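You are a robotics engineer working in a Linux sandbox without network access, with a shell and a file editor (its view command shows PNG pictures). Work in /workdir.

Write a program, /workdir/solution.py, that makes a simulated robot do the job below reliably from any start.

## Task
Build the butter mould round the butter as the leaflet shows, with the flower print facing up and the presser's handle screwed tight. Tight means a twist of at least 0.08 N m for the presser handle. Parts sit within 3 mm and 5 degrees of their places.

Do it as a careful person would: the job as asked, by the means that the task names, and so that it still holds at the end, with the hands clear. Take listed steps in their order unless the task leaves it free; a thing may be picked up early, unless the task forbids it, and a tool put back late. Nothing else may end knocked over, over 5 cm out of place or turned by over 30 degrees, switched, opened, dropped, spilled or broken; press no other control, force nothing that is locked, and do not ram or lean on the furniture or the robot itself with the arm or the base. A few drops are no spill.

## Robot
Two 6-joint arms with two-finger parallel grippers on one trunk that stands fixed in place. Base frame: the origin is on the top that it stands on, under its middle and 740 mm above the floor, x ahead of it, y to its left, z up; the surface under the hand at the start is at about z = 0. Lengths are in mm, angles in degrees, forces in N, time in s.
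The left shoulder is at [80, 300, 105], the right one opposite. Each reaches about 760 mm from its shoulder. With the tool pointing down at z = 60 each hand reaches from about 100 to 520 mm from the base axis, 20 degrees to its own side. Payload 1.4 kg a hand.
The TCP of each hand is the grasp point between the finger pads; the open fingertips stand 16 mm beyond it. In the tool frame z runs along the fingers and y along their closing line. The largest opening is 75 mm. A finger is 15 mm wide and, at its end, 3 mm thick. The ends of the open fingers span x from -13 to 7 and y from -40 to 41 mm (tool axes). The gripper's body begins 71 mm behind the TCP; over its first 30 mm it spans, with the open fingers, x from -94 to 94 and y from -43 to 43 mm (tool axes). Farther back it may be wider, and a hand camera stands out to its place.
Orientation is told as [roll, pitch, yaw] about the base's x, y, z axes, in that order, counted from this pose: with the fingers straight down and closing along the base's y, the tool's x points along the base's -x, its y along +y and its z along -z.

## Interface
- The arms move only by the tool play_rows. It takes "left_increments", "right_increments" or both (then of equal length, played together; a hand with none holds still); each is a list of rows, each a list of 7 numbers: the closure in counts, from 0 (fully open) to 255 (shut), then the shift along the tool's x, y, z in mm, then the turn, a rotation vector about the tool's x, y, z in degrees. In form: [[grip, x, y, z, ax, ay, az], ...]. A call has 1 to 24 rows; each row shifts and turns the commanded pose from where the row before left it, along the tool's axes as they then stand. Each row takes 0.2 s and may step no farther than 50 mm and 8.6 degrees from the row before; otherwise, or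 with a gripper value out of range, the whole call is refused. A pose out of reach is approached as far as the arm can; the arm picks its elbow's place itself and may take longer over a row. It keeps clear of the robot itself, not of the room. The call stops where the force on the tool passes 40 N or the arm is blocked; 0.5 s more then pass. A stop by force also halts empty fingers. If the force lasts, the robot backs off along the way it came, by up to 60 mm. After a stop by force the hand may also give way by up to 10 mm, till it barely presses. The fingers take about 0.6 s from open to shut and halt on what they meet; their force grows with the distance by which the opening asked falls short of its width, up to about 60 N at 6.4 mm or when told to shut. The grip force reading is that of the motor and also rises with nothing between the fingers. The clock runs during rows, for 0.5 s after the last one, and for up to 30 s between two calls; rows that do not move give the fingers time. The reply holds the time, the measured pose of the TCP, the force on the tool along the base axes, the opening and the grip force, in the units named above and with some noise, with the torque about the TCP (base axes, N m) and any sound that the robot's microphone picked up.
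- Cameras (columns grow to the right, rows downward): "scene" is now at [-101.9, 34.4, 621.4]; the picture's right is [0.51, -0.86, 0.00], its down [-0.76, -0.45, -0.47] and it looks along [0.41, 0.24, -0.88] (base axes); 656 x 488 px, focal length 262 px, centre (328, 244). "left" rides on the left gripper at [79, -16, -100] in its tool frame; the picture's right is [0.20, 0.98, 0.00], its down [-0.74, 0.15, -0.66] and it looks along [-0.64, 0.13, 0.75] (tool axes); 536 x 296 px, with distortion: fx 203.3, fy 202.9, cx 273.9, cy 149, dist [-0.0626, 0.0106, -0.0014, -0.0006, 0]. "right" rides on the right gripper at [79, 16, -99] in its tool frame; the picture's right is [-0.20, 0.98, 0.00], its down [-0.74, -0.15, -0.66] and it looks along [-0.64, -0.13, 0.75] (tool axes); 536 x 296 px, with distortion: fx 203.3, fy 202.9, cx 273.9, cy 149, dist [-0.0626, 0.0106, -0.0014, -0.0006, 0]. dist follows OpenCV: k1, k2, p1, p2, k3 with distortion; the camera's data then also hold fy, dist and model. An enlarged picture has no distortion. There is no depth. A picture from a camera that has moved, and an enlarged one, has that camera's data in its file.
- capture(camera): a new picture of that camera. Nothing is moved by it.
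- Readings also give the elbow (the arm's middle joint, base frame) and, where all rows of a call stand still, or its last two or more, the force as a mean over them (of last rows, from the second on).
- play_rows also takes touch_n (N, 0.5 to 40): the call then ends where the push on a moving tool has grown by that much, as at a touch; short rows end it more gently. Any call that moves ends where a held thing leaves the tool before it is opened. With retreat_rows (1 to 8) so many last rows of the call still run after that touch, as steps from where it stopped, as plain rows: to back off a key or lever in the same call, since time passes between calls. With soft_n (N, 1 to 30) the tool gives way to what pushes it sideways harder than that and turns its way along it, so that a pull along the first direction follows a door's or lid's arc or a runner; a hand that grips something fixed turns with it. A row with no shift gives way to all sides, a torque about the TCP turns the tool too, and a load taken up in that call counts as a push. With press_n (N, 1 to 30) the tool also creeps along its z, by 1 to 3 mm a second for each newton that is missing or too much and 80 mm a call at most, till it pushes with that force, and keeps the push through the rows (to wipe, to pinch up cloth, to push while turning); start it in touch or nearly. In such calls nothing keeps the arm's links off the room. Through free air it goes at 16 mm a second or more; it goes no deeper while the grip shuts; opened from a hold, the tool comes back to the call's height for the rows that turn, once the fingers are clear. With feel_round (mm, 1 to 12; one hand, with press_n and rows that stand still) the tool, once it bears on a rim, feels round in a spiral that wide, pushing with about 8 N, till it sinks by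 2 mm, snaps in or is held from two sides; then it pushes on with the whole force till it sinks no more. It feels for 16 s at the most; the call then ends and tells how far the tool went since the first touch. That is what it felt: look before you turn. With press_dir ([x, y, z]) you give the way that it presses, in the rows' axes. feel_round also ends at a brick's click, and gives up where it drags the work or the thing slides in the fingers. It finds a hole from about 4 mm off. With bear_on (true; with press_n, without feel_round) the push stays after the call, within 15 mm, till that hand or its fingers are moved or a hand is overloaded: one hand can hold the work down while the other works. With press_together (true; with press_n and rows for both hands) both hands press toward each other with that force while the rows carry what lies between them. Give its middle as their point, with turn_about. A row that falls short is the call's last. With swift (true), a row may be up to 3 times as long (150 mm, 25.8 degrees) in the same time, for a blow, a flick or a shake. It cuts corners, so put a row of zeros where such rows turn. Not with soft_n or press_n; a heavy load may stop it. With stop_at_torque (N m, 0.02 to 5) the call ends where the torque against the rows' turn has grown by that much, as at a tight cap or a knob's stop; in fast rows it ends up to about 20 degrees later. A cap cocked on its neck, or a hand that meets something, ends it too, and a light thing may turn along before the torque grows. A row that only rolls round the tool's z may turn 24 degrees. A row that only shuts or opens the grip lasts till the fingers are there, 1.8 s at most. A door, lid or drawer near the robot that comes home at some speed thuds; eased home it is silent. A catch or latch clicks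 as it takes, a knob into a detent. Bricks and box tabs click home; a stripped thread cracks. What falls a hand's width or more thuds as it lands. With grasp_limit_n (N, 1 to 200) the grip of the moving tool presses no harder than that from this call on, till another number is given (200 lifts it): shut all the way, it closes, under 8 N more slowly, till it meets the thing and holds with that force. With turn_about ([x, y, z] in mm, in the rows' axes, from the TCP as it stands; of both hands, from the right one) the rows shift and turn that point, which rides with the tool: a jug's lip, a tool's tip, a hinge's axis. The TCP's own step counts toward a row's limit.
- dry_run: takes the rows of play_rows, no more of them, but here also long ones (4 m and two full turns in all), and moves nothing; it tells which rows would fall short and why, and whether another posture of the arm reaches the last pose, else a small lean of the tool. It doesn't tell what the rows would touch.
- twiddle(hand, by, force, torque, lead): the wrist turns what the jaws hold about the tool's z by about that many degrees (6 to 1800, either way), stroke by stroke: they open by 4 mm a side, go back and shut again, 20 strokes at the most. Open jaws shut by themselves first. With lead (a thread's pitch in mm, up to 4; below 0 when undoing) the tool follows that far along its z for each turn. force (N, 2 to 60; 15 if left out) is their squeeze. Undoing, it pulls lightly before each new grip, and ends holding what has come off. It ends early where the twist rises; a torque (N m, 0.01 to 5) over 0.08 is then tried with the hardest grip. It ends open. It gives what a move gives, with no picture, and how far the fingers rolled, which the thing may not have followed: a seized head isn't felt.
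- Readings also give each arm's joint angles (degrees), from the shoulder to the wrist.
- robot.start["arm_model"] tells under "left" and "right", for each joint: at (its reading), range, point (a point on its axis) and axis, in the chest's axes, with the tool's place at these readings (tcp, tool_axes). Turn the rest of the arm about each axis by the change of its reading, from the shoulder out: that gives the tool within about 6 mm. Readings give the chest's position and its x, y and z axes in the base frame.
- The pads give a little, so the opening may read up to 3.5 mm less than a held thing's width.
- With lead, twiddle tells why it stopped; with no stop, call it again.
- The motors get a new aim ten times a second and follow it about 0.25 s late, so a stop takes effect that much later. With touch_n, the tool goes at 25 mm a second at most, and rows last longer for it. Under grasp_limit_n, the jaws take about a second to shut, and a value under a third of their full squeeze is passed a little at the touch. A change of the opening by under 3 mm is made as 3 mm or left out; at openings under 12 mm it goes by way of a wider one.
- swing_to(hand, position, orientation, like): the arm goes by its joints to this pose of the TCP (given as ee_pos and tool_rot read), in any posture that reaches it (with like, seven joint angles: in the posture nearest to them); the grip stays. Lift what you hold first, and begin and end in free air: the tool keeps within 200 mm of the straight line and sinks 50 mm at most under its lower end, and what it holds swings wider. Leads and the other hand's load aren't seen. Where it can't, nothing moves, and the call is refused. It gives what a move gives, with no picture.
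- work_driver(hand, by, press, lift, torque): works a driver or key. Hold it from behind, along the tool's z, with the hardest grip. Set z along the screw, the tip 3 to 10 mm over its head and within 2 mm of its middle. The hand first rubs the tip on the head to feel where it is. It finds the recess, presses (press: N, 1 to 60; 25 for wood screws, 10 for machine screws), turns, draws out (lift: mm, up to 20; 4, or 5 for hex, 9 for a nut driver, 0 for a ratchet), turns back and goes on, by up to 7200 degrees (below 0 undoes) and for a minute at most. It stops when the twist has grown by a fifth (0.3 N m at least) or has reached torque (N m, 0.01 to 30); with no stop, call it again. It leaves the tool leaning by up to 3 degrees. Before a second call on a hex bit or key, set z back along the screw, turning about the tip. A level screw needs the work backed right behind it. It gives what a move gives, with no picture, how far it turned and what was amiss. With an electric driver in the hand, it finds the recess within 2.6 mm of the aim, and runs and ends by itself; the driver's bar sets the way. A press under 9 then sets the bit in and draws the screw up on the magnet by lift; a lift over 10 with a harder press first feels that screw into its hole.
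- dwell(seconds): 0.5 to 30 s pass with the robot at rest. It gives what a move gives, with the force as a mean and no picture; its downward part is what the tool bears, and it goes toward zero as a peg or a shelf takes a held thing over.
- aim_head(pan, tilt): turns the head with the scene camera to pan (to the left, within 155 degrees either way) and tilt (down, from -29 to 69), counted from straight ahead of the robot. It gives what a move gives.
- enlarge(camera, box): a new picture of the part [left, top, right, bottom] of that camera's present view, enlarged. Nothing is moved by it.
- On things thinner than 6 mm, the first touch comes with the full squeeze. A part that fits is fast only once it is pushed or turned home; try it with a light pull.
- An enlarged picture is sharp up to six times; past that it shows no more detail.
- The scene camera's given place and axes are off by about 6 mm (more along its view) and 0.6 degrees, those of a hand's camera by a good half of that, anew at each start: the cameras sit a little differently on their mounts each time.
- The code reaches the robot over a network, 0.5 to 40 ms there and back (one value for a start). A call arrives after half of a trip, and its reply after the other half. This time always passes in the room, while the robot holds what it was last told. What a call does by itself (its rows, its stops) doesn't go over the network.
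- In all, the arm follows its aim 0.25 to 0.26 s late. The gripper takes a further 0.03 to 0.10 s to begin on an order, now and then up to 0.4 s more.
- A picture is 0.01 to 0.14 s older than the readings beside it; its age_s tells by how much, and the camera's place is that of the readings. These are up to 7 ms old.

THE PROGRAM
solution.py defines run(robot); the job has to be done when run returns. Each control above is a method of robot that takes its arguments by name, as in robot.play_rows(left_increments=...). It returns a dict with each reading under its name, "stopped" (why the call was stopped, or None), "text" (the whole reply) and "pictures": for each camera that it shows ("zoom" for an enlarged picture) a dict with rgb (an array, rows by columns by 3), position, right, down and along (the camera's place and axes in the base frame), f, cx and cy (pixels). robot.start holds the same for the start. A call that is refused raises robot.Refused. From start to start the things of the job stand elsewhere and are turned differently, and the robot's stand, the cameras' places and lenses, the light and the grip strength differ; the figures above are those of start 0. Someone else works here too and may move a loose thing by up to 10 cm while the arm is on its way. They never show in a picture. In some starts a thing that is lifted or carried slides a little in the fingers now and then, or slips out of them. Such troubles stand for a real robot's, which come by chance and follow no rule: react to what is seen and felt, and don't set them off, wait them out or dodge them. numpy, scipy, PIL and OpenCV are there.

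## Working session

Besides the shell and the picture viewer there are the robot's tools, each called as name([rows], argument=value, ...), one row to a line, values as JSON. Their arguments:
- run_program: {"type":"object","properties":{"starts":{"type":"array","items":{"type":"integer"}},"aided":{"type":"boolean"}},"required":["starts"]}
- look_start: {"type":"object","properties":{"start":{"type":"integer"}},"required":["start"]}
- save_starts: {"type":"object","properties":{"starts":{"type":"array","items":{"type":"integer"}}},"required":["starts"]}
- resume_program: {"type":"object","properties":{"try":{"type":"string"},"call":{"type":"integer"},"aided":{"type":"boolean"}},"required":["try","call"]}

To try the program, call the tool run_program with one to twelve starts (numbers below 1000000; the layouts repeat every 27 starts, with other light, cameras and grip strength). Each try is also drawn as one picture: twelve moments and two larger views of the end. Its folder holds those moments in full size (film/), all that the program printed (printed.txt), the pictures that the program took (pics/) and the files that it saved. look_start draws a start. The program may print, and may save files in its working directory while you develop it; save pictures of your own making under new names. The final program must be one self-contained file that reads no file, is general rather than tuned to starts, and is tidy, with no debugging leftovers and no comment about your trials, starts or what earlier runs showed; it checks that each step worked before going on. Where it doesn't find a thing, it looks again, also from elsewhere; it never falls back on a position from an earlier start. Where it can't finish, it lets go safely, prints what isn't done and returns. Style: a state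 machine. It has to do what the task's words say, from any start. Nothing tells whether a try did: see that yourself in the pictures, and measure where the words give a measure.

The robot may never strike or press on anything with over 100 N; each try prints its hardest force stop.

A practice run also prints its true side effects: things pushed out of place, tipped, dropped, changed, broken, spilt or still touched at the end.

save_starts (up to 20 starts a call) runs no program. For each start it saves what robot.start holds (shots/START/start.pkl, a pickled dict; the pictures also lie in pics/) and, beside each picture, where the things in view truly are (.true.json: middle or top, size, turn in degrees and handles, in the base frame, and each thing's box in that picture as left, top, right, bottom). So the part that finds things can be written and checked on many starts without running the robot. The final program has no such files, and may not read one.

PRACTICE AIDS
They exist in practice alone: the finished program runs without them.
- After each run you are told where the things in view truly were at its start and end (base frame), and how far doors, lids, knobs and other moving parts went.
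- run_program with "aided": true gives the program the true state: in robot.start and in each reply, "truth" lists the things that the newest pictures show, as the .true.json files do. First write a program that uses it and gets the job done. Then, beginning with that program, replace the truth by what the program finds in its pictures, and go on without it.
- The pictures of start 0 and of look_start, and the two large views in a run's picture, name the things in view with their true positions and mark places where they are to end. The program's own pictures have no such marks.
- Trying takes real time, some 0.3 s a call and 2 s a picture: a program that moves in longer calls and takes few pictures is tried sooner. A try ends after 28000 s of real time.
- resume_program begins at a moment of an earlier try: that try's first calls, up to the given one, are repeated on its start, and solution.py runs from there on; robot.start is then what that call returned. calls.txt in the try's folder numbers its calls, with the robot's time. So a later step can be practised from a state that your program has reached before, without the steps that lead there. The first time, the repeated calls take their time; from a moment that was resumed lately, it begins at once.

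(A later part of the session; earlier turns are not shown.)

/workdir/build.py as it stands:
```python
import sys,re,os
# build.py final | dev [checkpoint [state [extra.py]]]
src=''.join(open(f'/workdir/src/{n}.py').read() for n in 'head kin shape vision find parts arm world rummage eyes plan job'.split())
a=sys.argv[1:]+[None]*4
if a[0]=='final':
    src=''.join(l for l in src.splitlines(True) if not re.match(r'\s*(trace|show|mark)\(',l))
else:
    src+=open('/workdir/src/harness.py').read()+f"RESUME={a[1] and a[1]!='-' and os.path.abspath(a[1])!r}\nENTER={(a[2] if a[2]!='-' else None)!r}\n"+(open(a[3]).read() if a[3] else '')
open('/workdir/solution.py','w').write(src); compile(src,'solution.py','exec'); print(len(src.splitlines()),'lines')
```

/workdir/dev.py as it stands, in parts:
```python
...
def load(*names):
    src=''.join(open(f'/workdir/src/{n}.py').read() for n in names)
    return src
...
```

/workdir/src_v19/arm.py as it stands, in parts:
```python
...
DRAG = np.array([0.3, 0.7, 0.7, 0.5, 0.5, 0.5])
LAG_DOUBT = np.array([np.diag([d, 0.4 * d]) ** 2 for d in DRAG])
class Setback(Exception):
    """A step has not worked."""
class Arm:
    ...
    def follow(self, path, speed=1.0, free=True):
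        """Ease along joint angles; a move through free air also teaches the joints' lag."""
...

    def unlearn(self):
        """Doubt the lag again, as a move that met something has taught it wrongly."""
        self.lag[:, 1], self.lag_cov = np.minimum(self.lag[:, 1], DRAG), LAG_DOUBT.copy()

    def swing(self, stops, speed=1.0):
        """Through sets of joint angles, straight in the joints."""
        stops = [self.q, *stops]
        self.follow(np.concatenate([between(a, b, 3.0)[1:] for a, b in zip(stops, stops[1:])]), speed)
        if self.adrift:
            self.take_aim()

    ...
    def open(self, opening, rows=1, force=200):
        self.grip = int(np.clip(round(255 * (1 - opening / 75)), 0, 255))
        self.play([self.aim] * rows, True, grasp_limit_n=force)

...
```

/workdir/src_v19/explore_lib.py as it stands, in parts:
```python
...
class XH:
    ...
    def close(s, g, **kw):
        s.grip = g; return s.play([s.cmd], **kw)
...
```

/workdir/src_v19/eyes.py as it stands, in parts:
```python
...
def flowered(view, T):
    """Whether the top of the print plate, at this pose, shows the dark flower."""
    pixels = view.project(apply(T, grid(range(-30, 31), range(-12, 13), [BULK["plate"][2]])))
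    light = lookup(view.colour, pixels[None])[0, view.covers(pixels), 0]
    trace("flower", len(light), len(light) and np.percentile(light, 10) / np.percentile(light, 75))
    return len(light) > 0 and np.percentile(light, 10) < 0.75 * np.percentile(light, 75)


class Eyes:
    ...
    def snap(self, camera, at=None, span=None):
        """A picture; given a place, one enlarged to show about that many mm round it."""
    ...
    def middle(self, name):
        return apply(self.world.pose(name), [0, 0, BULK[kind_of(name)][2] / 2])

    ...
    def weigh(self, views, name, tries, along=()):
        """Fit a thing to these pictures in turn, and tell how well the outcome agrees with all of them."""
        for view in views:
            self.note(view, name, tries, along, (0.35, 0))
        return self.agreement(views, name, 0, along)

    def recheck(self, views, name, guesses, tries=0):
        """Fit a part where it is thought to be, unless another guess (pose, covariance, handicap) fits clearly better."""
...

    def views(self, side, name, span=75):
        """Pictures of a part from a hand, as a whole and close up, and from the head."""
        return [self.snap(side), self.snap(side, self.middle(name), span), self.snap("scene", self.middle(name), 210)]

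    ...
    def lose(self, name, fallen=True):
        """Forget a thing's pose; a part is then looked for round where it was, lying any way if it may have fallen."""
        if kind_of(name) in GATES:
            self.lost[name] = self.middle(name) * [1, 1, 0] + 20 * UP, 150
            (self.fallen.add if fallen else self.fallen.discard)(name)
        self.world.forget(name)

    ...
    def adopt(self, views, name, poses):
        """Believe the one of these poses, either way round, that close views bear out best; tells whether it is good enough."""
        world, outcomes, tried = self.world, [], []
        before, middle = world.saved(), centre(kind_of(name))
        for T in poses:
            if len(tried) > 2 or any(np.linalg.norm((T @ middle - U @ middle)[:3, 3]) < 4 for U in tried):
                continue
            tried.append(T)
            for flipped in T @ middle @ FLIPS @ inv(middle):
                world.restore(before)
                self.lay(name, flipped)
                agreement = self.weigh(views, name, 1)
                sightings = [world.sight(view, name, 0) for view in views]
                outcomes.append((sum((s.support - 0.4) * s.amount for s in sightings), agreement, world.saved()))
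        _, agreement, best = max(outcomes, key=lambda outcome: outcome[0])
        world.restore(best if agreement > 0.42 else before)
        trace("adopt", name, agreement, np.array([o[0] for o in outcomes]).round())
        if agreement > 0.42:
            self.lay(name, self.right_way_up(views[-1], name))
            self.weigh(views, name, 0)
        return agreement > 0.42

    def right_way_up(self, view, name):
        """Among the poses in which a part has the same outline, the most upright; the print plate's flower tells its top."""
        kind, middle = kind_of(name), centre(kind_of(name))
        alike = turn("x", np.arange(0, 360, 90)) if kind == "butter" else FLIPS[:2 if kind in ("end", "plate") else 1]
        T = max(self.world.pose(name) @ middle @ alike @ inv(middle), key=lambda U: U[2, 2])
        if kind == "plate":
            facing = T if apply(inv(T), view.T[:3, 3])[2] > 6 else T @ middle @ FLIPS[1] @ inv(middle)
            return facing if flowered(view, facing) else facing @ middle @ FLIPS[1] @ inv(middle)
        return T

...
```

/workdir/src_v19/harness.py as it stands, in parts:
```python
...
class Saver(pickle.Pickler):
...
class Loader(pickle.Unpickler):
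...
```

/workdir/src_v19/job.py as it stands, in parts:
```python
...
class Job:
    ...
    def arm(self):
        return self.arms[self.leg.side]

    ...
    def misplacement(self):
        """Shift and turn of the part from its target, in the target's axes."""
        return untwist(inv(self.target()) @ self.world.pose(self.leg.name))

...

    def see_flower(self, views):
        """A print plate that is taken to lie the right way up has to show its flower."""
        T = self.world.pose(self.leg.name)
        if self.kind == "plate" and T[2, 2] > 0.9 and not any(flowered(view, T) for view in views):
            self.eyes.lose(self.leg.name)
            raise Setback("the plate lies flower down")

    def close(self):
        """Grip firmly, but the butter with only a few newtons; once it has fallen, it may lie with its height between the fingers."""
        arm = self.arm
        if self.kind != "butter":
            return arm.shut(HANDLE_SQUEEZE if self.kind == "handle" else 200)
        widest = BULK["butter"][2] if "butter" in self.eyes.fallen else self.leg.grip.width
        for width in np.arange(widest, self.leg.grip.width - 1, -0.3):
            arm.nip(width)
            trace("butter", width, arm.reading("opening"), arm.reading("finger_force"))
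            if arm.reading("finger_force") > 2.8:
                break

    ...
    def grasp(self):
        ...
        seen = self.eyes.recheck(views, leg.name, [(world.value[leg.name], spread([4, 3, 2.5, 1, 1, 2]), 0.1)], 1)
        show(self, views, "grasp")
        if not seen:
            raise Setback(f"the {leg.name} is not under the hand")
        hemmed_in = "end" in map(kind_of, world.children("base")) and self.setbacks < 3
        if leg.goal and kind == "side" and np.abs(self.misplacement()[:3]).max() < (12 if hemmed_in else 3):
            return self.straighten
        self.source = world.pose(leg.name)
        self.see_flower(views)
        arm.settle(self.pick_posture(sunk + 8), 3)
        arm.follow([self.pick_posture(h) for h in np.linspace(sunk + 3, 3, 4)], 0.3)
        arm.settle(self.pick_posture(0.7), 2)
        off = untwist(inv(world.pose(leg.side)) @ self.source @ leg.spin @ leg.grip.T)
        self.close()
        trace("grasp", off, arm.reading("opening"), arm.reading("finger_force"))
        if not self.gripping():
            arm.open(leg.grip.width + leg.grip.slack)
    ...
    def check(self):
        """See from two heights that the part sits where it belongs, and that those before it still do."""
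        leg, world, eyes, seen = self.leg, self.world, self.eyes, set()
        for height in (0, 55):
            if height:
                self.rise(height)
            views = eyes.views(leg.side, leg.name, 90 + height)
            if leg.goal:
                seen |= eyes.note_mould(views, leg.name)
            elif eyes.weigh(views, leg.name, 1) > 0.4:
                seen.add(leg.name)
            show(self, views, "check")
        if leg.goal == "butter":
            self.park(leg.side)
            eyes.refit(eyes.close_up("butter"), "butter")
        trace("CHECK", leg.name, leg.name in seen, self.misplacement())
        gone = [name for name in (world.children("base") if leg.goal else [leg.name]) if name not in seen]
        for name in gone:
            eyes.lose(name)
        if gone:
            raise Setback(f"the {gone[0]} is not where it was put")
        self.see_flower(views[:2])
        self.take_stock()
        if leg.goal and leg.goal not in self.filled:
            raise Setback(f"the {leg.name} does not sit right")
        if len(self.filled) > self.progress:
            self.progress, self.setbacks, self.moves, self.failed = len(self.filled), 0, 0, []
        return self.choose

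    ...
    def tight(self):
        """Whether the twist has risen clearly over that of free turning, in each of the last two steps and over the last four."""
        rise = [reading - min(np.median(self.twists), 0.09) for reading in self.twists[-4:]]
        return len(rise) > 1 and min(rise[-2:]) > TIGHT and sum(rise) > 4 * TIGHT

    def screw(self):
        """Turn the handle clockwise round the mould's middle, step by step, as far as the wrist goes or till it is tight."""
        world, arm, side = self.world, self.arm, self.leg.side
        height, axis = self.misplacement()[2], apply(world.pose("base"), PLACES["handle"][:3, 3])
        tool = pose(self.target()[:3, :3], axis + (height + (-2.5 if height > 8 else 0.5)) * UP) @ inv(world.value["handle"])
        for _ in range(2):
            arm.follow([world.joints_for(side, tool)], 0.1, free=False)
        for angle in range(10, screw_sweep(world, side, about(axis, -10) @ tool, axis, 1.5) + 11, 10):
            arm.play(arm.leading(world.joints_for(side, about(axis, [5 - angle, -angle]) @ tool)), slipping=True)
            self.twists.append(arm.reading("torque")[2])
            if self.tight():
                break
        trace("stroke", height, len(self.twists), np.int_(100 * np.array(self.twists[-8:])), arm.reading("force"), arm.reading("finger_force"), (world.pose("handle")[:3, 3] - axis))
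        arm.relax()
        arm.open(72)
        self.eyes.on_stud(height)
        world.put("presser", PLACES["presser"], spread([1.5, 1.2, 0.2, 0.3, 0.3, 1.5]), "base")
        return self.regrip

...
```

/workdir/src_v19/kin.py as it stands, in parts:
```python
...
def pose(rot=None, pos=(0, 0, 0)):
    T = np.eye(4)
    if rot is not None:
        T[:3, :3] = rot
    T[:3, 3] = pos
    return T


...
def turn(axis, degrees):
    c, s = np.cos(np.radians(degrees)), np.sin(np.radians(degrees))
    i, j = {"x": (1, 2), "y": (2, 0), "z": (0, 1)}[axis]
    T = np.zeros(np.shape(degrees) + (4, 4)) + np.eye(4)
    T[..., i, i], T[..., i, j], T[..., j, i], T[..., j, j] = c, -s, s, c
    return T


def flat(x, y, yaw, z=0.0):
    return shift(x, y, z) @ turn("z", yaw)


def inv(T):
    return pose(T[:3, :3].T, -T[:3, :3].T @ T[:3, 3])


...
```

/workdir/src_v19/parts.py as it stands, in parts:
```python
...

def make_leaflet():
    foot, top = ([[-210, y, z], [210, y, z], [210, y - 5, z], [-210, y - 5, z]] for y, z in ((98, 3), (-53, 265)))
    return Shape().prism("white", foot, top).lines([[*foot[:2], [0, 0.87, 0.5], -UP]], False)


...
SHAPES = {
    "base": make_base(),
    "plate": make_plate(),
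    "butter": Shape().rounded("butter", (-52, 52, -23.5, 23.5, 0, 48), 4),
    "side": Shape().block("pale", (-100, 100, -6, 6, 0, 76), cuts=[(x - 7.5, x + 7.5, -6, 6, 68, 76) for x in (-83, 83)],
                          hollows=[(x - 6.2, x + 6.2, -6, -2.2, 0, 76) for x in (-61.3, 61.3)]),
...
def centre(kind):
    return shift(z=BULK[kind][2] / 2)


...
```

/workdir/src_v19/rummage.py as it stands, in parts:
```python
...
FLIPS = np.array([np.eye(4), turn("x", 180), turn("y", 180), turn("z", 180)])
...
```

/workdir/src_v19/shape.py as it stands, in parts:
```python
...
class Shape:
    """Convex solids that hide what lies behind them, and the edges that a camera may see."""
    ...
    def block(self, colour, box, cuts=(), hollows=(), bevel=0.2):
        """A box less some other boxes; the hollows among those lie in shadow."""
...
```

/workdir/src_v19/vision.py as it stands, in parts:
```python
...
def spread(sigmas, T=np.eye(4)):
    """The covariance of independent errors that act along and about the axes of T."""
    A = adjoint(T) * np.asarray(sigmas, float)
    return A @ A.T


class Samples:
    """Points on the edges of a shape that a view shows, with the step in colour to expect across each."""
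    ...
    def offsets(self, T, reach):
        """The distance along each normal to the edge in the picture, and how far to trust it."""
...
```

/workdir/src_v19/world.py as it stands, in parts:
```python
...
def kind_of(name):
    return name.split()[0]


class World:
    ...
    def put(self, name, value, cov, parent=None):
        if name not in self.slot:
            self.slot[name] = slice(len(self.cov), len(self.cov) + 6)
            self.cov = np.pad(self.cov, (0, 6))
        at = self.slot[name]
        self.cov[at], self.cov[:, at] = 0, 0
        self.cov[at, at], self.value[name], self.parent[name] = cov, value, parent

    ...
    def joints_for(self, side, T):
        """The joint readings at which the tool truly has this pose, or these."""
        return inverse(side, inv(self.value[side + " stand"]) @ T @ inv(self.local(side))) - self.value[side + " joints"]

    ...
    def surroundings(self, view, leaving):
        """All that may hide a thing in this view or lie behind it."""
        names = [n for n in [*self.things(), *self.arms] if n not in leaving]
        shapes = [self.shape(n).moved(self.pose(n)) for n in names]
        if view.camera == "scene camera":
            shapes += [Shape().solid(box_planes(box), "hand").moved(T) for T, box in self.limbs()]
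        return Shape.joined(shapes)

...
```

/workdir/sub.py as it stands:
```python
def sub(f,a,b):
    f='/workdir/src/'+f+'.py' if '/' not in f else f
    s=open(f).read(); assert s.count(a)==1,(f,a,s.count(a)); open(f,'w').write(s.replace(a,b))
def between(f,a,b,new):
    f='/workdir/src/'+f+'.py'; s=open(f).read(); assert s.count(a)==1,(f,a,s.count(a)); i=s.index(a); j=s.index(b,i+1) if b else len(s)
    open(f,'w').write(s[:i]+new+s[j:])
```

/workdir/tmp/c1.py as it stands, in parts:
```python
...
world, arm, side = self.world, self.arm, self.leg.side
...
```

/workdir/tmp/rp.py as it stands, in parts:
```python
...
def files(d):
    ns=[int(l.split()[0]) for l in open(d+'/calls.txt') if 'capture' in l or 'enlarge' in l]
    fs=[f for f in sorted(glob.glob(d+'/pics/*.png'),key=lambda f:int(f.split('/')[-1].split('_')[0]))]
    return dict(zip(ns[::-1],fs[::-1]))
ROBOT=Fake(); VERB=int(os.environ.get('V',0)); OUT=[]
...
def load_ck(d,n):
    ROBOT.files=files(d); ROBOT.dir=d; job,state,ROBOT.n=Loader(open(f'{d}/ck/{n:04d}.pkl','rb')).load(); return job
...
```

View /workdir/tmp/m.png

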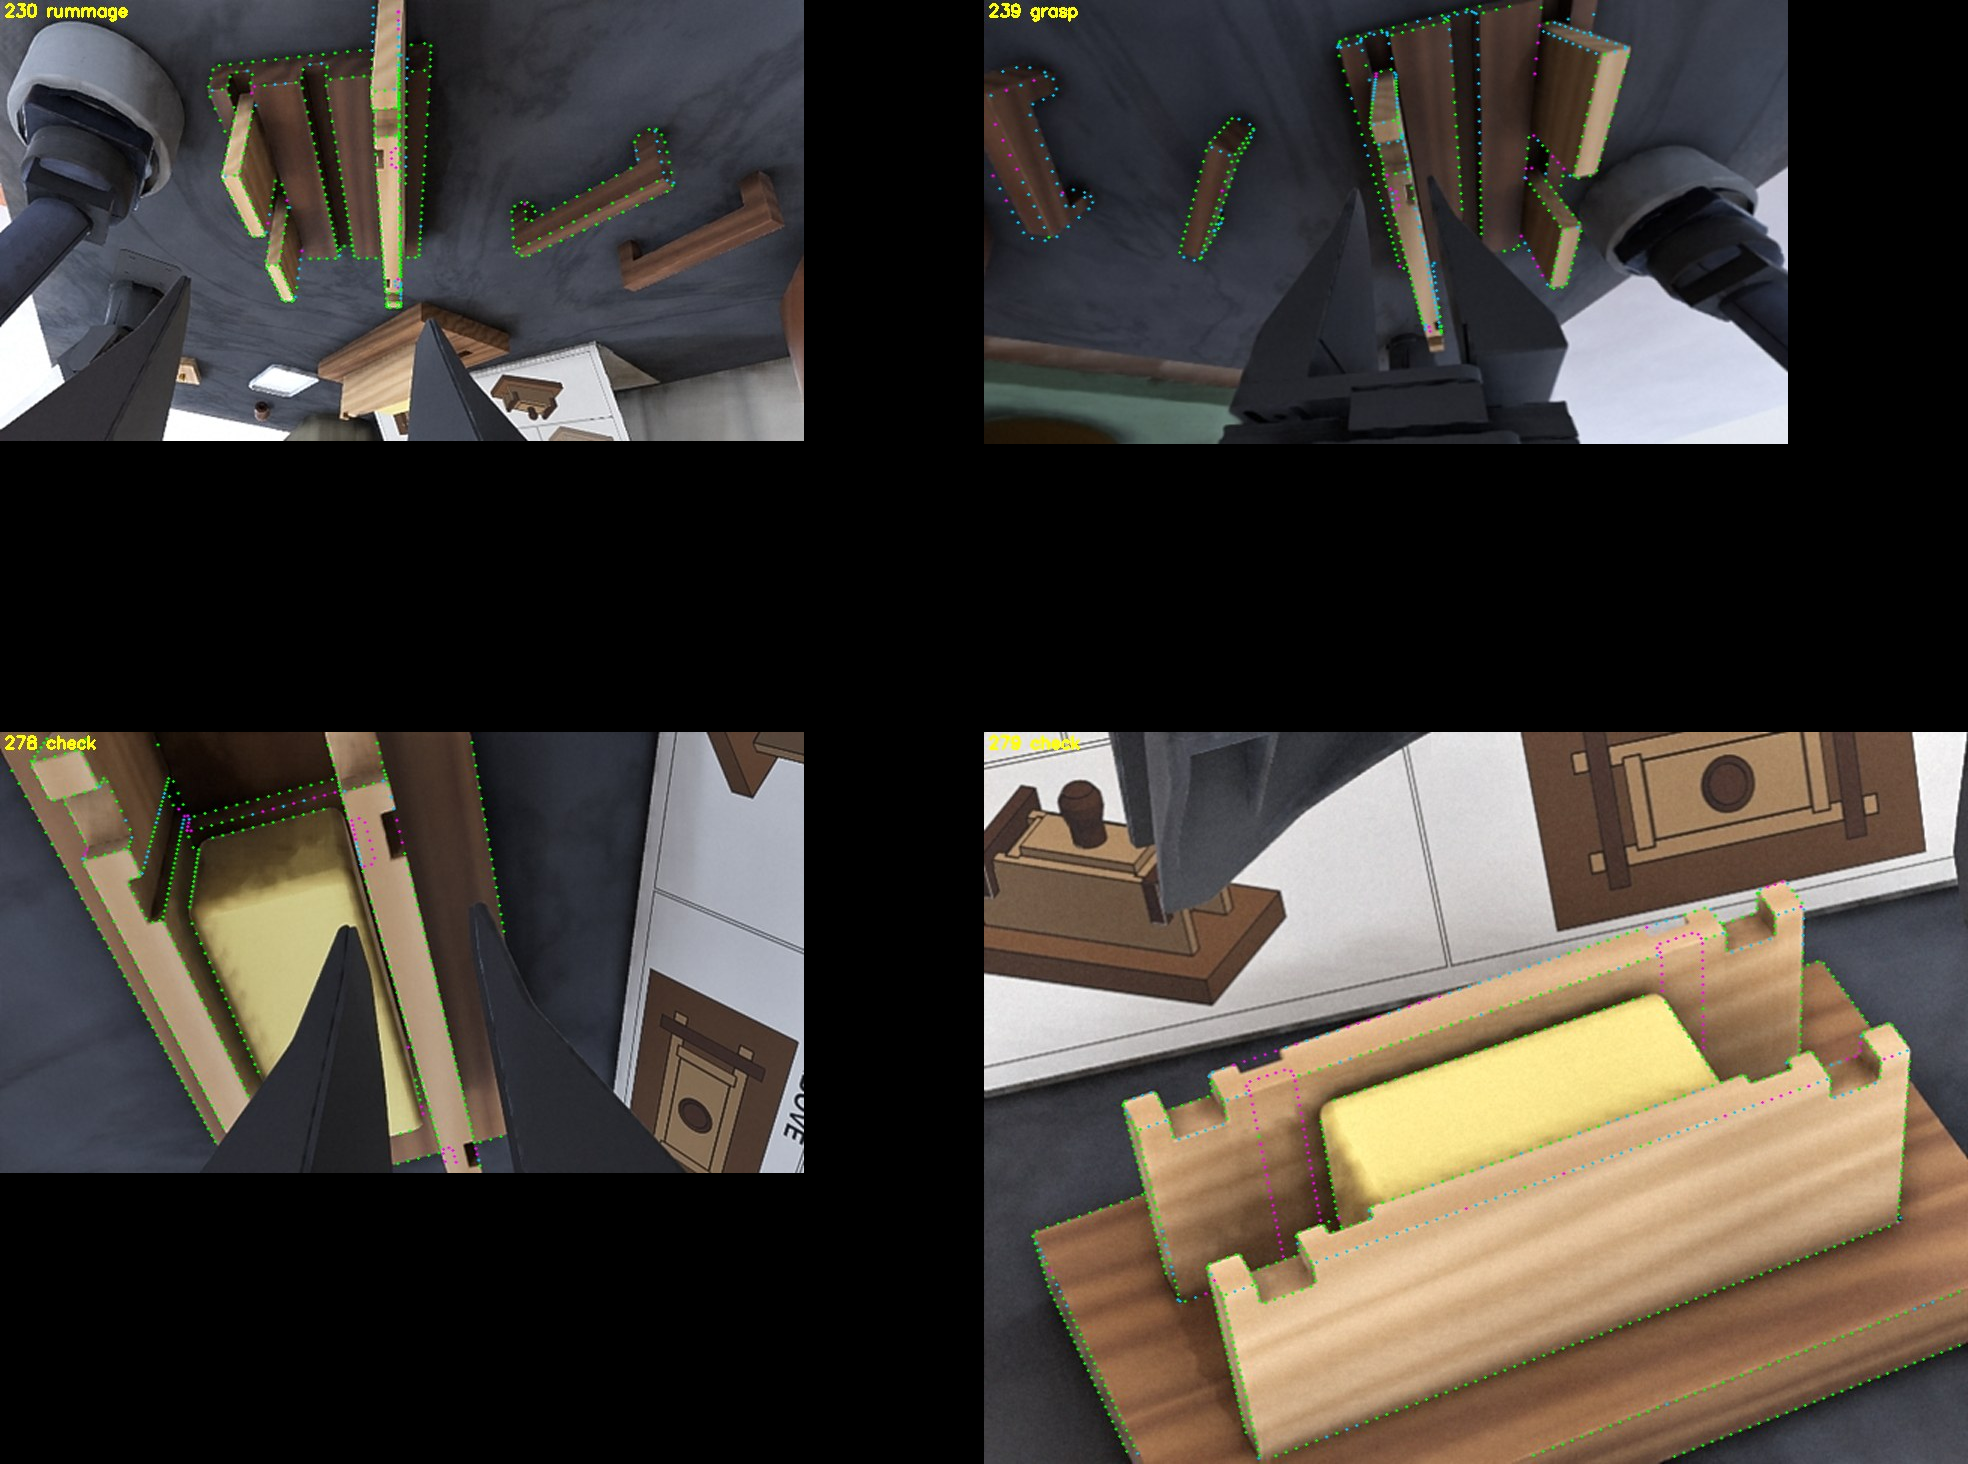

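```bash
cd /workdir; grep -n '"side"' src/parts.py | cut -c1-200; sed -n '36,50p' src/parts.py | cut -c1-170; grep -n "class Samples" -A62 src/vision.py | cut -c1-160; grep -n "^def fit" -A45 src/vision.py | cut -c1-160
```

```text
42:    "side": Shape().block("pale", (-100, 100, -6, 6, 0, 76), cuts=[(x - 7.5, x + 7.5, -6, 6, 68, 76) for x in (-83, 83)],
55:BULK = {"base": (130, 70, 25, 0), "plate": (54, 25, 12, 0), "butter": (52, 23.5, 48, 0), "side": (100, 6, 76, 0),
69:SPINS = {"side": [0], "handle": range(0, 360, 15)}
104:    turns = {"side": [("x", 90), ("x", -90)], "end": [("x", 90)], "yoke": [("x", 90), ("y", 90)], "handle": []}.get(kind, [("y", 90)])
FINGER = [(16, -6, 6.5, 0, 2.75), (-9.8, -25.3, 6.5, 0, 7.3), (-56, -73.6, 7.2, 4.9, 26)]
HANDLE_PROFILE = [(14, 0), (14, 16), (18, 30), (18, 40), (13, 48), (6, 51)]
SHAPES = {
    "base": make_base(),
    "plate": make_plate(),
    "butter": Shape().rounded("butter", (-52, 52, -23.5, 23.5, 0, 48), 4),
    "side": Shape().block("pale", (-100, 100, -6, 6, 0, 76), cuts=[(x - 7.5, x + 7.5, -6, 6, 68, 76) for x in (-83, 83)],
                          hollows=[(x - 6.2, x + 6.2, -6, -2.2, 0, 76) for x in (-61.3, 61.3)]),
    "end": Shape().block("pale", (-29, 29, -5.7, 5.7, 0, 68)),
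    "yoke": Shape().block("dark", (-51, 51, -7, 7, 0, 42), cuts=[(-39, 39, -7, 7, 0, 22)]),
    "presser": Shape().block("pale", (-54, 54, -25, 25, 0, 15)).lathe("brass", [(6, 15), (6, 26.5), (4.5, 29)]),
    "handle": Shape().lathe("dark", HANDLE_PROFILE, facets=32),
    "rack": Shape().block("dark", (-90, 90, -66, 66, 0, 22), cuts=[(-90, 90, y - 7, y + 7, 8, 22) for y in (-46, 0, 46)]),
    "saucer": Shape().block("white", (-75, 75, -45, 45, 0, 12), cuts=[(-70, 70, -40, 40, 4, 12)], bevel=0.5),
    "crock": Shape().lathe("dark", [(79, 0), (106, 46), (108, 130), (100, 193)]),
63:class Samples:
64-    """Points on the edges of a shape that a view shows, with the step in colour to expect across each."""
65-
66-    def __init__(self, shape, T, view, others, spacing):
67-        self.view = view
68-        placed = shape.moved(T)
69-        eye = view.T[:3, 3]
70-        a, b, n1, n2 = placed.edges.transpose(1, 0, 2)
71-        front1, front2 = ((eye - a) * n1).sum(1) > 0, ((eye - a) * n2).sum(1) > 0
72-        shown = (front1 != front2) | (placed.creased & front1)
73-        length = np.linalg.norm(b - a, axis=1)
74-        depth = np.maximum(np.linalg.norm((a + b) / 2 - eye, axis=1), 40.0)
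75-        count = np.where(shown, np.ceil(length * view.f / depth / spacing), 0).astype(int)
76-        edge = np.repeat(np.arange(len(a)), count)
77-        along = (np.arange(len(edge)) - np.repeat(np.cumsum(count) - count, count) + 0.5) / count[edge]
78-        way = (b - a)[edge] / length[edge, None]
79-        points = a[edge] + way * (along * length[edge])[:, None]
80-        pixels = view.project(points)
81-        tangent = (view.project(points + 0.1 * way) - pixels) * 10
82-        stretch = np.linalg.norm(tangent, axis=1) + 1e-9
83-        normals = np.c_[tangent[:, 1], -tangent[:, 0]] / stretch[:, None]
84-        weight = np.minimum(stretch * length[edge] / count[edge] / spacing, 1.5)
85-        keep = view.covers(pixels) & ((points - eye) @ view.T[:3, 2] > 20)
86-        edge, points, pixels, normals, weight = (v[keep] for v in (edge, points, pixels, normals, weight))
87-        keep = np.zeros(len(edge), bool)
88-        step = np.zeros((len(edge), 3))
89-        if len(edge):
90-            scene = Shape.joined([placed, others])
91-            distance = (points - eye) @ view.T[:3, 2]
92-            clear = (n1 + n2)[edge] * 0.35
93-            keep = scene.cast(eye, points + clear - eye)[0] > 0.995
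94-            tint1, tint2 = (scene.cast(eye, view.rays(pixels + s * normals))[1] for s in (2.0, -2.0))
95-            for s in (3.5, -3.5):
96-                keep &= others.cast(eye, view.rays(pixels + s * normals))[0] > distance - 3
97-            step = np.where(placed.contrast[edge].any(1)[:, None], placed.contrast[edge], tint1 - tint2)
98-            weight = weight * np.where(np.linalg.norm(step, axis=1) > 15, 1.0, 0.5)
99-        self.edge, self.pixels, self.normals, self.weight = (v[keep] for v in (edge, pixels, normals, weight))
100-        self.points = apply(inv(T), points[keep])
101-        height = np.linalg.norm(step[keep], axis=1)
102-        self.unsigned = np.interp(height, [15, 30, 60], [1, 0.7, 0]).astype(np.float32)
103-        self.scale = view.f / np.linalg.norm(points[keep] - eye, axis=1)
104-        self.step = (step[keep] / np.maximum(height, 1)[:, None]).astype(np.float32)
105-
106-    def response(self, pixels, blur):
107-        """How much each place looks like the sample's edge, in steps of colour."""
108-        g = self.view.gradient(blur, pixels, self.normals)
109-        size = np.sqrt((g * g).sum(2))
110-        agree = (g * self.step[:, None]).sum(2)
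111-        return np.clip(1.5 * agree, self.unsigned[:, None] * size, size)
112-
113-    def motion(self, T):
114-        """Pixels per mm and per degree that the samples move with the shape."""
115-        here = self.view.project(apply(T, self.points))
116-        return np.stack([(self.view.project(apply(T @ twist(d), self.points)) - here) * 100 for d in np.eye(6) / 100], -1)
117-
118-    def offsets(self, T, reach):
119-        """The distance along each normal to the edge in the picture, and how far to trust it."""
120-        way = np.arange(-reach - 1, reach + 1.01, 0.5)
121-        here = self.view.project(apply(T, self.points))
122-        line = here[:, None] + self.normals[:, None] * way[None, :, None]
123-        side = (self.normals[:, ::-1] * [1.3, -1.3])[:, None]
124-        profile = sum(self.response(line + k * side, 0.8) for k in (-1, 0, 1)) / 3
125-        mid, before, after = profile[:, 1:-1], profile[:, :-2], profile[:, 2:]
186:def fit(shape, T, cov, view, others, tries):
187-    """The pose of a shape that is near T, with covariance cov in its own axes."""
188-    doubt = np.sqrt(np.trace(cov[:3, :3]) + np.trace(cov[3:, 3:]) / 3) * view.f / max(np.linalg.norm((T - view.T)[:3, 3]), 80)
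189-    if tries and doubt > 3:
190-        rough = [refine(shape, start, T, cov, view, others, (9, 5, 3)) for start in guesses(shape, T, cov, view, others, tries)]
191-        start = max(rough, key=lambda f: f.support * np.sqrt(f.amount)).T
192-    else:
193-        start = refine(shape, T, T, cov, view, others, (np.clip(2.5 * doubt, 4, 10),)).T
194-    return refine(shape, start, T, cov, view, others, (4, 2.5))
```

```bash
cd /workdir; cat > tmp/h4.py <<'E'
import sys; sys.argv=['x']; __name__='m'
exec(open('/workdir/tmp/rp.py').read())
import copy
C=[]
for d in sorted(glob.glob('runs/085*'))[int(os.environ['K'])::2]:
    log=open(d+'/log.txt').read().splitlines()
    for i,l in enumerate(log):
        w=l.split()
        if w[2:5]==['==','grasp','side'] and (int(w[0])<300 or '333' not in d):
            job=load_ck(d,int(w[0])); n=next(int(x.split()[0]) for x in log[i:] if 'mishap' in x.lower()); ROBOT.n=n-2; leg=job.leg; e=job.eyes
            views=[e.snap(leg.side),e.snap(leg.side,e.middle(leg.name),80)]
            e.recheck(views, leg.name, [(job.world.value[leg.name], spread([4, 3, 2.5, 1, 1, 2]), 0.1)], 1); C.append((d[-3:],n,'grasp',job,views))
        if w[2:4]==['CHECK','side'] and (int(w[0])<300 or '333' not in d) and os.path.exists(f'{d}/ck/{int(w[0]):04d}.pkl'):
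            job=load_ck(d,int(w[0])); ROBOT.n=int(w[0])-3
            if job.leg.name==' '.join(w[3:5]): C.append((d[-3:],int(w[0]),'check',job,job.eyes.views(job.leg.side,job.leg.name,145)))
for c in C:
    for v in c[4]: v.slopes={}
Saver(open(f'tmp/sides{os.environ["K"]}.pkl','wb')).dump(C); print(len(C))
E
export OMP_NUM_THREADS=1 OPENBLAS_NUM_THREADS=1; time (K=0 python3 tmp/h4.py & K=1 python3 tmp/h4.py; wait)
```

```text
26
29
real	0m7.793s
user	0m10.352s
sys	0m1.203s
```

```bash
cd /workdir; sed -n '126,160p' src/vision.py | cut -c1-160; PYTHONPATH=. python3 - <<'E'
from sub import *
sub('eyes','''    def views(self, side, name, span=75):''','''    def grooved(self, views, name, T):
        """How much of the grooves' edges these pictures show, for a side board at this pose, from 0 to 1."""
        met, amount = 1.0, 2.0
        for view in views:
            view.T = self.world.pose(view.camera)
            s = Samples(SHAPES["side"], T, view, self.world.surroundings(view, [name]), 3.0)
            weights = s.weight * (np.abs(np.abs(s.points[:, 0]) - GROOVE) < 6.3)
            if weights.any():
                met, amount = met + weights @ s.offsets(T, 2.0)[1], amount + weights.sum()
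        return met / amount

    def turn_round(self, views, name):
        """Suppose a side board the other way round if its grooves clearly show on the other face; tells whether it was."""
        world, T, half = self.world, self.world.pose(name), turn("z", 180)
        wrong = kind_of(name) == "side" and self.grooved(views, name, T @ half) > self.grooved(views, name, T) + 0.1
        if wrong:
            world.put(name, world.value[name] @ half, spread([1.0] * 6, centre("side")), world.parent[name])
        return wrong

    def views(self, side, name, span=75):''')
sub('parts','for x in (-61.3, 61.3)]),','for x in (-GROOVE, GROOVE)]),')
sub('parts','HANDLE_PROFILE = [','GROOVE = 61.3\nHANDLE_PROFILE = [')
E
grep -n "61\.3" src/*.py | cut -c1-170
cat > tmp/h5.py <<'E'
import sys; sys.argv=['x']; __name__='m'
exec(open('/workdir/tmp/rp.py').read())
for K in '01':
  for d,n,what,job,views in Loader(open(f'tmp/sides{K}.pkl','rb')).load():
    name=job.leg.name; T=job.world.pose(name); a,b=[job.eyes.grooved(views,name,U) for U in (T,T@turn('z',180))]
    print(d,n,what[0],'%.2f %.2f'%(a,b),'<<<' if a<b+0.15 else '',end=' | ')
job=load_ck('runs/085_start333',230); ROBOT.n=228; e=job.eyes; side='left' if 'left' in ROBOT.files[229] else 'right'
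views=[e.snap(side),e.snap(side,e.middle('side 1'),200)]; T=job.world.pose('side 1'); print('\nadopt',[e.grooved(views,'side 1',U) for U in (T,T@turn('z',180))])
E
time python3 tmp/h5.py
```

```text
        merit = (mid >= before) * (mid > after) * mid / (mid + 25) * np.exp(-0.5 * (way[1:-1] / (0.7 * reach)) ** 2)
        rows, best = np.arange(len(here)), merit.argmax(1)
        m, b, a = mid[rows, best], before[rows, best], after[rows, best]
        offset = way[best + 1] + 0.25 * (a - b) / np.maximum(2 * m - a - b, 1e-6)
        trust = np.where(merit[rows, best] > 0, m * m / (m * m + 15.0 ** 2), 0)
        return np.where(trust > 0, offset, 0), trust


Fit = namedtuple("Fit", "T cov support amount weakest")


def refine(shape, T, prior, cov, view, others, reaches):
    """Draw the shape's edges onto those in the picture, held by what was known before; a whole edge may be a little off."""
    known = np.linalg.inv(cov + 1e-8 * np.eye(6))
    for reach in reaches:
        s = Samples(shape, T, view, others, 7.0)
        if not len(s.edge):
            return Fit(T, cov, 0.0, 0.0, 0.0)
        J = (s.motion(T) * s.normals[:, :, None]).sum(1)
        noise = (0.7 + 0.2 * reach) ** 2 + np.bincount(s.edge, s.weight)[s.edge] * (0.15 * s.scale) ** 2
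        reach = np.hypot(reach, 0.6 * s.scale.mean())
        for _ in range(2):
            offset, trust = s.offsets(T, reach)
            away, move = untwist(inv(prior) @ T), np.zeros(6)
            for scale in np.array([0.6, 0.4, 0.3, 0.25]) * reach:
                w = s.weight * trust / (1 + ((offset - J @ move) / scale) ** 2) ** 2 / noise
                info = known + J.T @ (w[:, None] * J)
                move = np.linalg.solve(info, J.T @ (w * offset) - known @ away)
            T = T @ twist(move)
    met = s.weight * trust * np.exp(-0.5 * ((offset - J @ move) / np.hypot(1.2, 0.3 * s.scale)) ** 2)
    borne, due = (J[:, :3].T @ (w[:, None] * J[:, :3]) + 3 * np.mean(J[:, :3] ** 2) * np.eye(3) for w in (met, s.weight))
    weakest = np.linalg.eigvals(np.linalg.solve(due, borne)).real.min()
    return Fit(T, np.linalg.inv(info), met.sum() / s.weight.sum(), s.weight.sum(), weakest)


src/parts.py:37:GROOVE = 61.3
src/parts.py:68:          "end A": flat(61.3, 0, 90, 25), "end B": flat(-61.3, 0, 90, 25), "yoke A": flat(83, 0, 90, 63),
333 134 g 0.80 0.24  | 333 191 c 0.89 0.17  | 333 198 g 0.73 0.25  | 333 240 g 0.36 0.72 <<< | 333 279 c 0.17 0.86 <<< | 340 130 g 0.92 0.28  | 340 166 c 0.79 0.28  | 340 172 g 0.67 0.26  | 340 207 c 0.96 0.21  | 342 130 g 0.68 0.25  | 342 166 c 0.94 0.26  | 342 172 g 0.70 0.27  | 342 221 c 0.90 0.13  | 344 219 g 0.74 0.29  | 344 275 c 0.88 0.24  | 344 284 g 0.90 0.37  | 344 328 c 0.85 0.21  | 344 351 g 0.55 0.34  | 344 395 c 0.86 0.21  | 346 128 g 0.94 0.34  | 346 178 c 0.86 0.31  | 346 184 g 0.89 0.36  | 346 219 c 0.91 0.30  | 348 184 g 0.82 0.32  | 348 235 c 0.95 0.24  | 348 246 g 0.78 0.38  | 348 272 c 0.93 0.31  | 348 282 g 0.85 0.17  | 348 319 c 0.89 0.21  | 339 179 g 0.80 0.36  | 339 218 c 0.95 0.44  | 339 229 g 0.88 0.30  | 339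 271 c 0.91 0.28  | 341 146 g 0.94 0.26  | 341 190 c 0.90 0.24  | 341 196 g 0.90 0.21  | 341 249 c 0.84 0.18  | 343 138 g 0.94 0.22  | 343 182 c 0.82 0.17  | 343 188 g 0.68 0.31  | 343 247 c 0.94 0.23  | 345 139 g 0.88 0.23  | 345 188 c 0.92 0.19  | 345 194 g 0.93 0.17  | 345 244 c 0.83 0.20  | 347 135 g 0.92 0.31  | 347 175 c 0.81 0.29  | 347 181 g 0.90 0.30  | 347 206 c 0.94 0.23  | 347 213 g 0.77 0.41  | 347 250 c 0.92 0.27  | 349 153 g 0.72 0.28  | 349 215 c 0.96 0.25  | 349 224 g 0.87 0.35  | 349 289 c 0.90 0.31  | 
adopt [np.float64(0.42402604039036346), np.float64(0.9429865115074183)]
real	0m9.516s
user	0m17.681s
sys	0m0.878s
```

```bash
cd /workdir; PYTHONPATH=. python3 - <<'E'
from sub import *
between('eyes','''    def grooved(self''','''    def views(self, side''','''    def cuts_shown(self, views, name, T, place, width):
        """How much of the edges round a side board's cuts, this far from its middle, the pictures show at this pose."""
        met, amount = 3.0, 6.0
        for view in views:
            view.T = self.world.pose(view.camera)
            s = Samples(SHAPES["side"], T, view, self.world.surroundings(view, [name]), 3.0)
            weights = s.weight * (np.abs(np.abs(s.points[:, 0]) - place) < width / 2 + 0.1)
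            if weights.any():
                met, amount = met + weights @ s.offsets(T, 2.0)[1], amount + weights.sum()
        return met / amount

    def turn_round(self, views, name):
        """Suppose a side board the other way round, or up, if its grooves, or notches, clearly show so; tells whether they do."""
        world, middle, turned = self.world, centre("side"), False
        for cut, axis in ((GROOVE, "z"), (NOTCH, "y")) if kind_of(name) == "side" else ():
            T, flip = world.pose(name), middle @ turn(axis, 180) @ inv(middle)
            supposed, other = (self.cuts_shown(views, name, U, *cut) for U in (T, T @ flip))
            trace("CUTS", axis, supposed, other)
            if other > supposed + 0.12:
                world.put(name, world.value[name] @ flip, spread([1.0] * 6, middle), world.parent[name])
                turned = True
        return turned

''')
sub('parts','GROOVE = 61.3\n','GROOVE, NOTCH = (61.3, 12.4), (83, 15)\n')
between('parts','''    "side": Shape().block''','''    "end": Shape()''','''    "side": Shape().block("pale", (-100, 100, -6, 6, 0, 76), cuts=both_ends(*NOTCH, -6, 6, 68, 76),
                          hollows=both_ends(*GROOVE, -6, -2.2, 0, 76)),
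''')
sub('parts','''def make_leaflet():''','''def both_ends(place, width, *across):
    """Two boxes of this width, this far either way from a board's middle."""
    return [(x - width / 2, x + width / 2, *across) for x in (-place, place)]


def make_leaflet():''')
sub('eyes','''            self.weigh(views, name, 0)
        return agreement > 0.42''','''            self.weigh(views, name, 0)
            self.turn_round(views, name)
        return agreement > 0.42''')
between('job','''    def see_flower(self''','''    def close(self):''','''    def see_way_round(self, views):
        """A print plate that is taken to lie the right way up has to show its flower, and a side board its grooves and notches."""
        T = self.world.pose(self.leg.name)
        if self.kind == "plate" and T[2, 2] > 0.9 and not any(flowered(view, T) for view in views):
            self.eyes.lose(self.leg.name)
            raise Setback("the plate lies flower down")
        if self.eyes.turn_round(views, self.leg.name):
            raise Setback(f"the {self.leg.name} is the other way round")

''')
sub('job','self.see_flower(views)','self.see_way_round(views)')
sub('job','self.see_flower(views[:2])','self.see_way_round(views[:2])')
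sub('job','''        """Turn the handle clockwise round the mould's middle, step by step, as far as the wrist goes or till it is tight."""''','''        """Turn the handle clockwise round the mould's middle in steps, till it is tight, the wrist's range ends or the hand rises."""''')
sub('job','''            if self.tight():
                break
''','''            if self.tight() or self.misplacement()[2] > height + 4:
                break
''')
sub('job','''        for _ in range(2):
            arm.follow([world.joints_for(side, tool)], 0.1, free=False)
''','''        arm.curb()
        for _ in range(2):
            arm.follow([world.joints_for(side, tool)], 0.1, free=False)
''')
between('arm','''    def unlearn(self):''','''    def swing(self''','''    def curb(self):
        """Lead by no more than the usual friction, so that a joint that reverses does not jump."""
        self.lag[:, 1] = np.minimum(self.lag[:, 1], DRAG)

    def unlearn(self):
        """Doubt the lag again, as a move that met something has taught it wrongly."""
        self.curb()
        self.lag_cov = LAG_DOUBT.copy()

''')
E
cat > tmp/h5.py <<'E'
import sys; sys.argv=['x']; __name__='m'
exec(open('/workdir/tmp/rp.py').read())
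def trace(*a):
    if a[0]=='CUTS': print('%s%+.2f'%(a[1],a[2]-a[3]),end=' ')
for K in '01':
  for d,n,what,job,views in Loader(open(f'tmp/sides{K}.pkl','rb')).load():
    print(d,n,what[0],end=' '); print('TURNED' if job.eyes.turn_round(views[:2],job.leg.name) else '',end='| ')
job=load_ck('runs/085_start333',230); ROBOT.n=228; e=job.eyes; side='left' if 'left' in ROBOT.files[229] else 'right'
views=[e.snap(side),e.snap(side,e.middle('side 1'),200)]; print('\nadopt'); print(e.turn_round(views,'side 1'))
E
time python3 tmp/h5.py; for f in runs/085_*/log.txt; do grep " stroke " $f | sed 's/\[ */[/g' | awk '{z=$NF; sub(/]/,"",z); if (z=="") z=$(NF-1); printf "%.1f ", z-$4}'; echo; done
```

```text
333 134 g z+0.50 y+0.19 | 333 191 c z+0.68 y-0.05 | 333 198 g z+0.42 y+0.14 | 333 240 g z-0.32 y+0.23 TURNED| 333 279 c z-0.71 y-0.02 TURNED| 340 130 g z+0.56 y+0.24 | 340 166 c z+0.38 y-0.04 | 340 172 g z+0.36 y+0.20 | 340 207 c z+0.55 y+0.18 | 342 130 g z+0.38 y+0.26 | 342 166 c z+0.45 y-0.11 | 342 172 g z+0.37 y+0.11 | 342 221 c z+0.61 y-0.08 | 344 219 g z+0.40 y+0.15 | 344 275 c z+0.54 y+0.09 | 344 284 g z+0.44 y+0.05 | 344 328 c z+0.45 y+0.03 | 344 351 g z+0.17 y+0.14 | 344 395 c z+0.47 y-0.00 | 346 128 g z+0.52 y+0.26 | 346 178 c z+0.45 y-0.03 | 346 184 g z+0.48 y+0.10 | 346 219 c z+0.43 y+0.21 | 348 184 g z+0.42 y-0.08 | 348 235 c z+0.48 y-0.06 | 348 246 g z+0.35 y-0.03 | 348 272 c z+0.44 y-0.01 | 348 282 g z+0.61 y+0.17 | 348 319 c z+0.43 y-0.10 | 339 179 g z+0.37 y+0.17 | 339 218 c z+0.45 y-0.02 | 339 229 g z+0.52 y+0.21 | 339 271 c z+0.56 y+0.21 | 341 146 g z+0.59 y+0.13 | 341 190 c z+0.51 y-0.02 | 341 196 g z+0.56 y+0.14 | 341 249 c z+0.46 y-0.09 | 343 138 g z+0.63 y+0.24 | 343 182 c z+0.43 y-0.18 TURNED| 343 188 g z+0.33 y+0.19 | 343 247 c z+0.46 y+0.20 | 345 139 g z+0.57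 y+0.24 | 345 188 c z+0.55 y+0.23 | 345 194 g z+0.67 y+0.27 | 345 244 c z+0.46 y-0.09 | 347 135 g z+0.53 y+0.32 | 347 175 c z+0.30 y-0.01 | 347 181 g z+0.53 y+0.33 | 347 206 c z+0.66 y+0.04 | 347 213 g z+0.32 y+0.10 | 347 250 c z+0.42 y+0.07 | 349 153 g z+0.38 y+0.19 | 349 215 c z+0.55 y+0.21 | 349 224 g z+0.44 y-0.00 | 349 289 c z+0.53 y+0.15 | 
adopt
z-0.46 y-0.02 True

-1.4 -1.4 -0.6 -1.2 -1.2 -0.8 -1.3 1.6 
-1.9 -1.1 -0.3 0.1 0.1 0.1 -0.0 0.5 
-1.8 -1.7 -1.5 -1.5 -1.4 -1.3 -1.2 -0.7 
-1.6 -1.4 -1.1 0.8 -0.6 -0.7 -0.3 0.3 
-1.1 -0.9 -0.4 -0.9 -0.7 -0.2 -0.2 -0.3 
-1.2 -0.5 -0.4 -0.0 -1.0 -1.0 -0.5 0.2 
-1.5 -2.2 -1.9 -1.8 -1.3 -1.7 -1.1 -1.1 0.2 
-0.9 -0.5 -3.1 -1.7 6.1 6.3 -0.8 -0.7 -1.4 -1.4 -1.0 -0.0 -0.5 -0.6 -0.2 -1.1 -0.4 0.3 -1.9 1.4 
-1.0 -1.9 -1.8 -1.6 -1.0 0.2 -0.0 0.4 
-1.0 -1.3 -0.8 -0.2 -0.1 -1.1 -0.8 1.6 
-2.5 -2.2 -0.3 -0.2 -0.8 -0.9 -1.1 -0.0 
real	0m11.328s
user	0m20.920s
sys	0m0.935s
```

```bash
cd /workdir; cp src_v19/parts.py src/parts.py; PYTHONPATH=. python3 - <<'E'
from sub import *
between('eyes','''    def cuts_shown(self''','''    def views(self, side''','''    def grooved(self, views, name, T):
        """How much of the edges round the grooves these pictures show, for a side board at this pose, from 0 to 1."""
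        met, amount = 3.0, 6.0
        for view in views:
            view.T = self.world.pose(view.camera)
            s = Samples(SHAPES["side"], T, view, self.world.surroundings(view, [name]), 3.0)
            weights = s.weight * (np.abs(np.abs(s.points[:, 0]) - GROOVE) < 6.3)
            if weights.any():
                met, amount = met + weights @ s.offsets(T, 2.0)[1], amount + weights.sum()
        trace("GROOVED", met / amount)
        return met / amount

    def turn_round(self, views, name):
        """Suppose a side board the other way round if its grooves clearly show on the other face; tells whether they do."""
        world, T, half = self.world, self.world.pose(name), turn("z", 180)
        wrong = kind_of(name) == "side" and self.grooved(views, name, T @ half) > self.grooved(views, name, T) + 0.12
        if wrong:
            world.put(name, world.value[name] @ half, spread([1.0] * 6, centre("side")), world.parent[name])
        return wrong

''')
sub('parts','for x in (-61.3, 61.3)]),','for x in (-GROOVE, GROOVE)]),')
sub('parts','HANDLE_PROFILE = [','GROOVE = 61.3\nHANDLE_PROFILE = [')
sub('parts','"end A": flat(61.3, 0, 90, 25), "end B": flat(-61.3, 0, 90, 25)','"end A": flat(GROOVE, 0, 90, 25), "end B": flat(-GROOVE, 0, 90, 25)')
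sub('eyes','''        T = max(self.world.pose(name) @ middle @ alike''','''        if kind == "side" and self.world.pose(name)[2, 2] < -0.7:
            alike = FLIPS[::2]
        T = max(self.world.pose(name) @ middle @ alike''')
sub('eyes','Among the poses in which a part has the same outline,','Among the poses in which a part has about the same outline,')
E
python3 tmp/h5.py | tr '|' '\n' | grep "TURNED\|True\|False"; ls runs/085_start333/ck | awk '$1>="0225" && $1<"0285"' | tr '\n' ' '; grep " == " runs/085_start333/log.txt | awk '$1>=228 && $1<282' | tr '\n' ';'; python3 build.py dev runs/085_start333/ck/0272.pkl -
```

```text
 333 240 g TURNED
 333 279 c TURNED
True
0230.pkl 0237.pkl 0246.pkl 0251.pkl 0263.pkl 0272.pkl 0279.pkl 0283.pkl  230   279 == choose side 1; 232   295 == approach side 1; 237   308 == grasp side 1; 246   318 == carry side 1; 251   331 == line_up side 1; 263   345 == push side 1; 267   353 == release side 1; 272   364 == check side 1; 279   372 == choose side 1; 279   372 == approach end 1;2709 lines
```

resume_program(try="085_start333", call=272, aided=true)

```text
start 333: the program ran to its end; ended at 2141 s after 1066 calls; force stops 0; side effects: none; picture: runs/086_start333/film.png
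truly, at the start (base frame, mm): butter mould base middle [420.0, -217.0, 18.0], turned -89.0 degrees; flower print plate middle [280.0, -700.0, 6.0], turned 57.0 degrees; chilled butter block middle [233.0, -198.0, 24.0], turned -69.0 degrees; grooved side board middle [200.0, 59.0, 46.0], turned -52.0 degrees; end board middle [156.0, -35.0, 42.0], turned 38.0 degrees; clamping yoke middle [418.0, 142.0, 21.0], turned -174.0 degrees; grooved side board middle [163.0, 31.0, 46.0], turned -52.0 degrees; end board middle [98.0, 40.0, 42.0], turned 38.0 degrees; clamping yoke middle [316.0, 124.0, 21.0], turned -6.0 degrees; presser plate middle [177.0, -556.0, 15.0], turned -69.0 degrees; presser handle middle [390.0, -689.0, 17.0], turned 26.0 degrees; butter saucer middle [346.0, -479.0, 6.0], turned -87.0 degrees; leaflet middle [649.0, -256.0, 133.0], turned -98.0 degrees; cream crock middle [567.0, 253.0, 97.0], turned -87.0 degrees; board rack middle [163.0, 31.0, 11.0], turned -52.0 degrees
truly, at the end (base frame, mm): butter mould base middle [420.0, -217.0, 18.0], turned -89.0 degrees; grooved side board middle [452.0, -217.0, 58.0], turned -89.0 degrees; end board middle [419.0, -155.0, 62.0], turned -90.0 degrees; clamping yoke middle [418.0, -134.0, 87.0], turned 91.0 degrees; grooved side board middle [388.0, -217.0, 58.0], turned 91.0 degrees; end board middle [421.0, -278.0, 62.0], turned -90.0 degrees; clamping yoke middle [421.0, -300.0, 87.0], turned -89.0 degrees; presser plate middle [420.0, -215.0, 103.0], turned -91.0 degrees; presser handle middle [420.0, -215.0, 130.0], turned -10.0 degrees
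A step has not worked: the side 1 is the other way round.
A step has not worked: the side 1 is the other way round.
A step has not worked: the side 1 is the other way round.
A step has not worked: the side 1 is the other way round.
A step has not worked: the side 1 is the other way round.
A step has not worked: the side 1 is the other way round.
A step has not worked: the side 1 is the other way round.
A step has not worked: the side 1 is the other way round.
A step has not worked: the side 1 is the other way round.
A step has not worked: the side 1 is the other way round.
The mould is built and its handle is tight.
```

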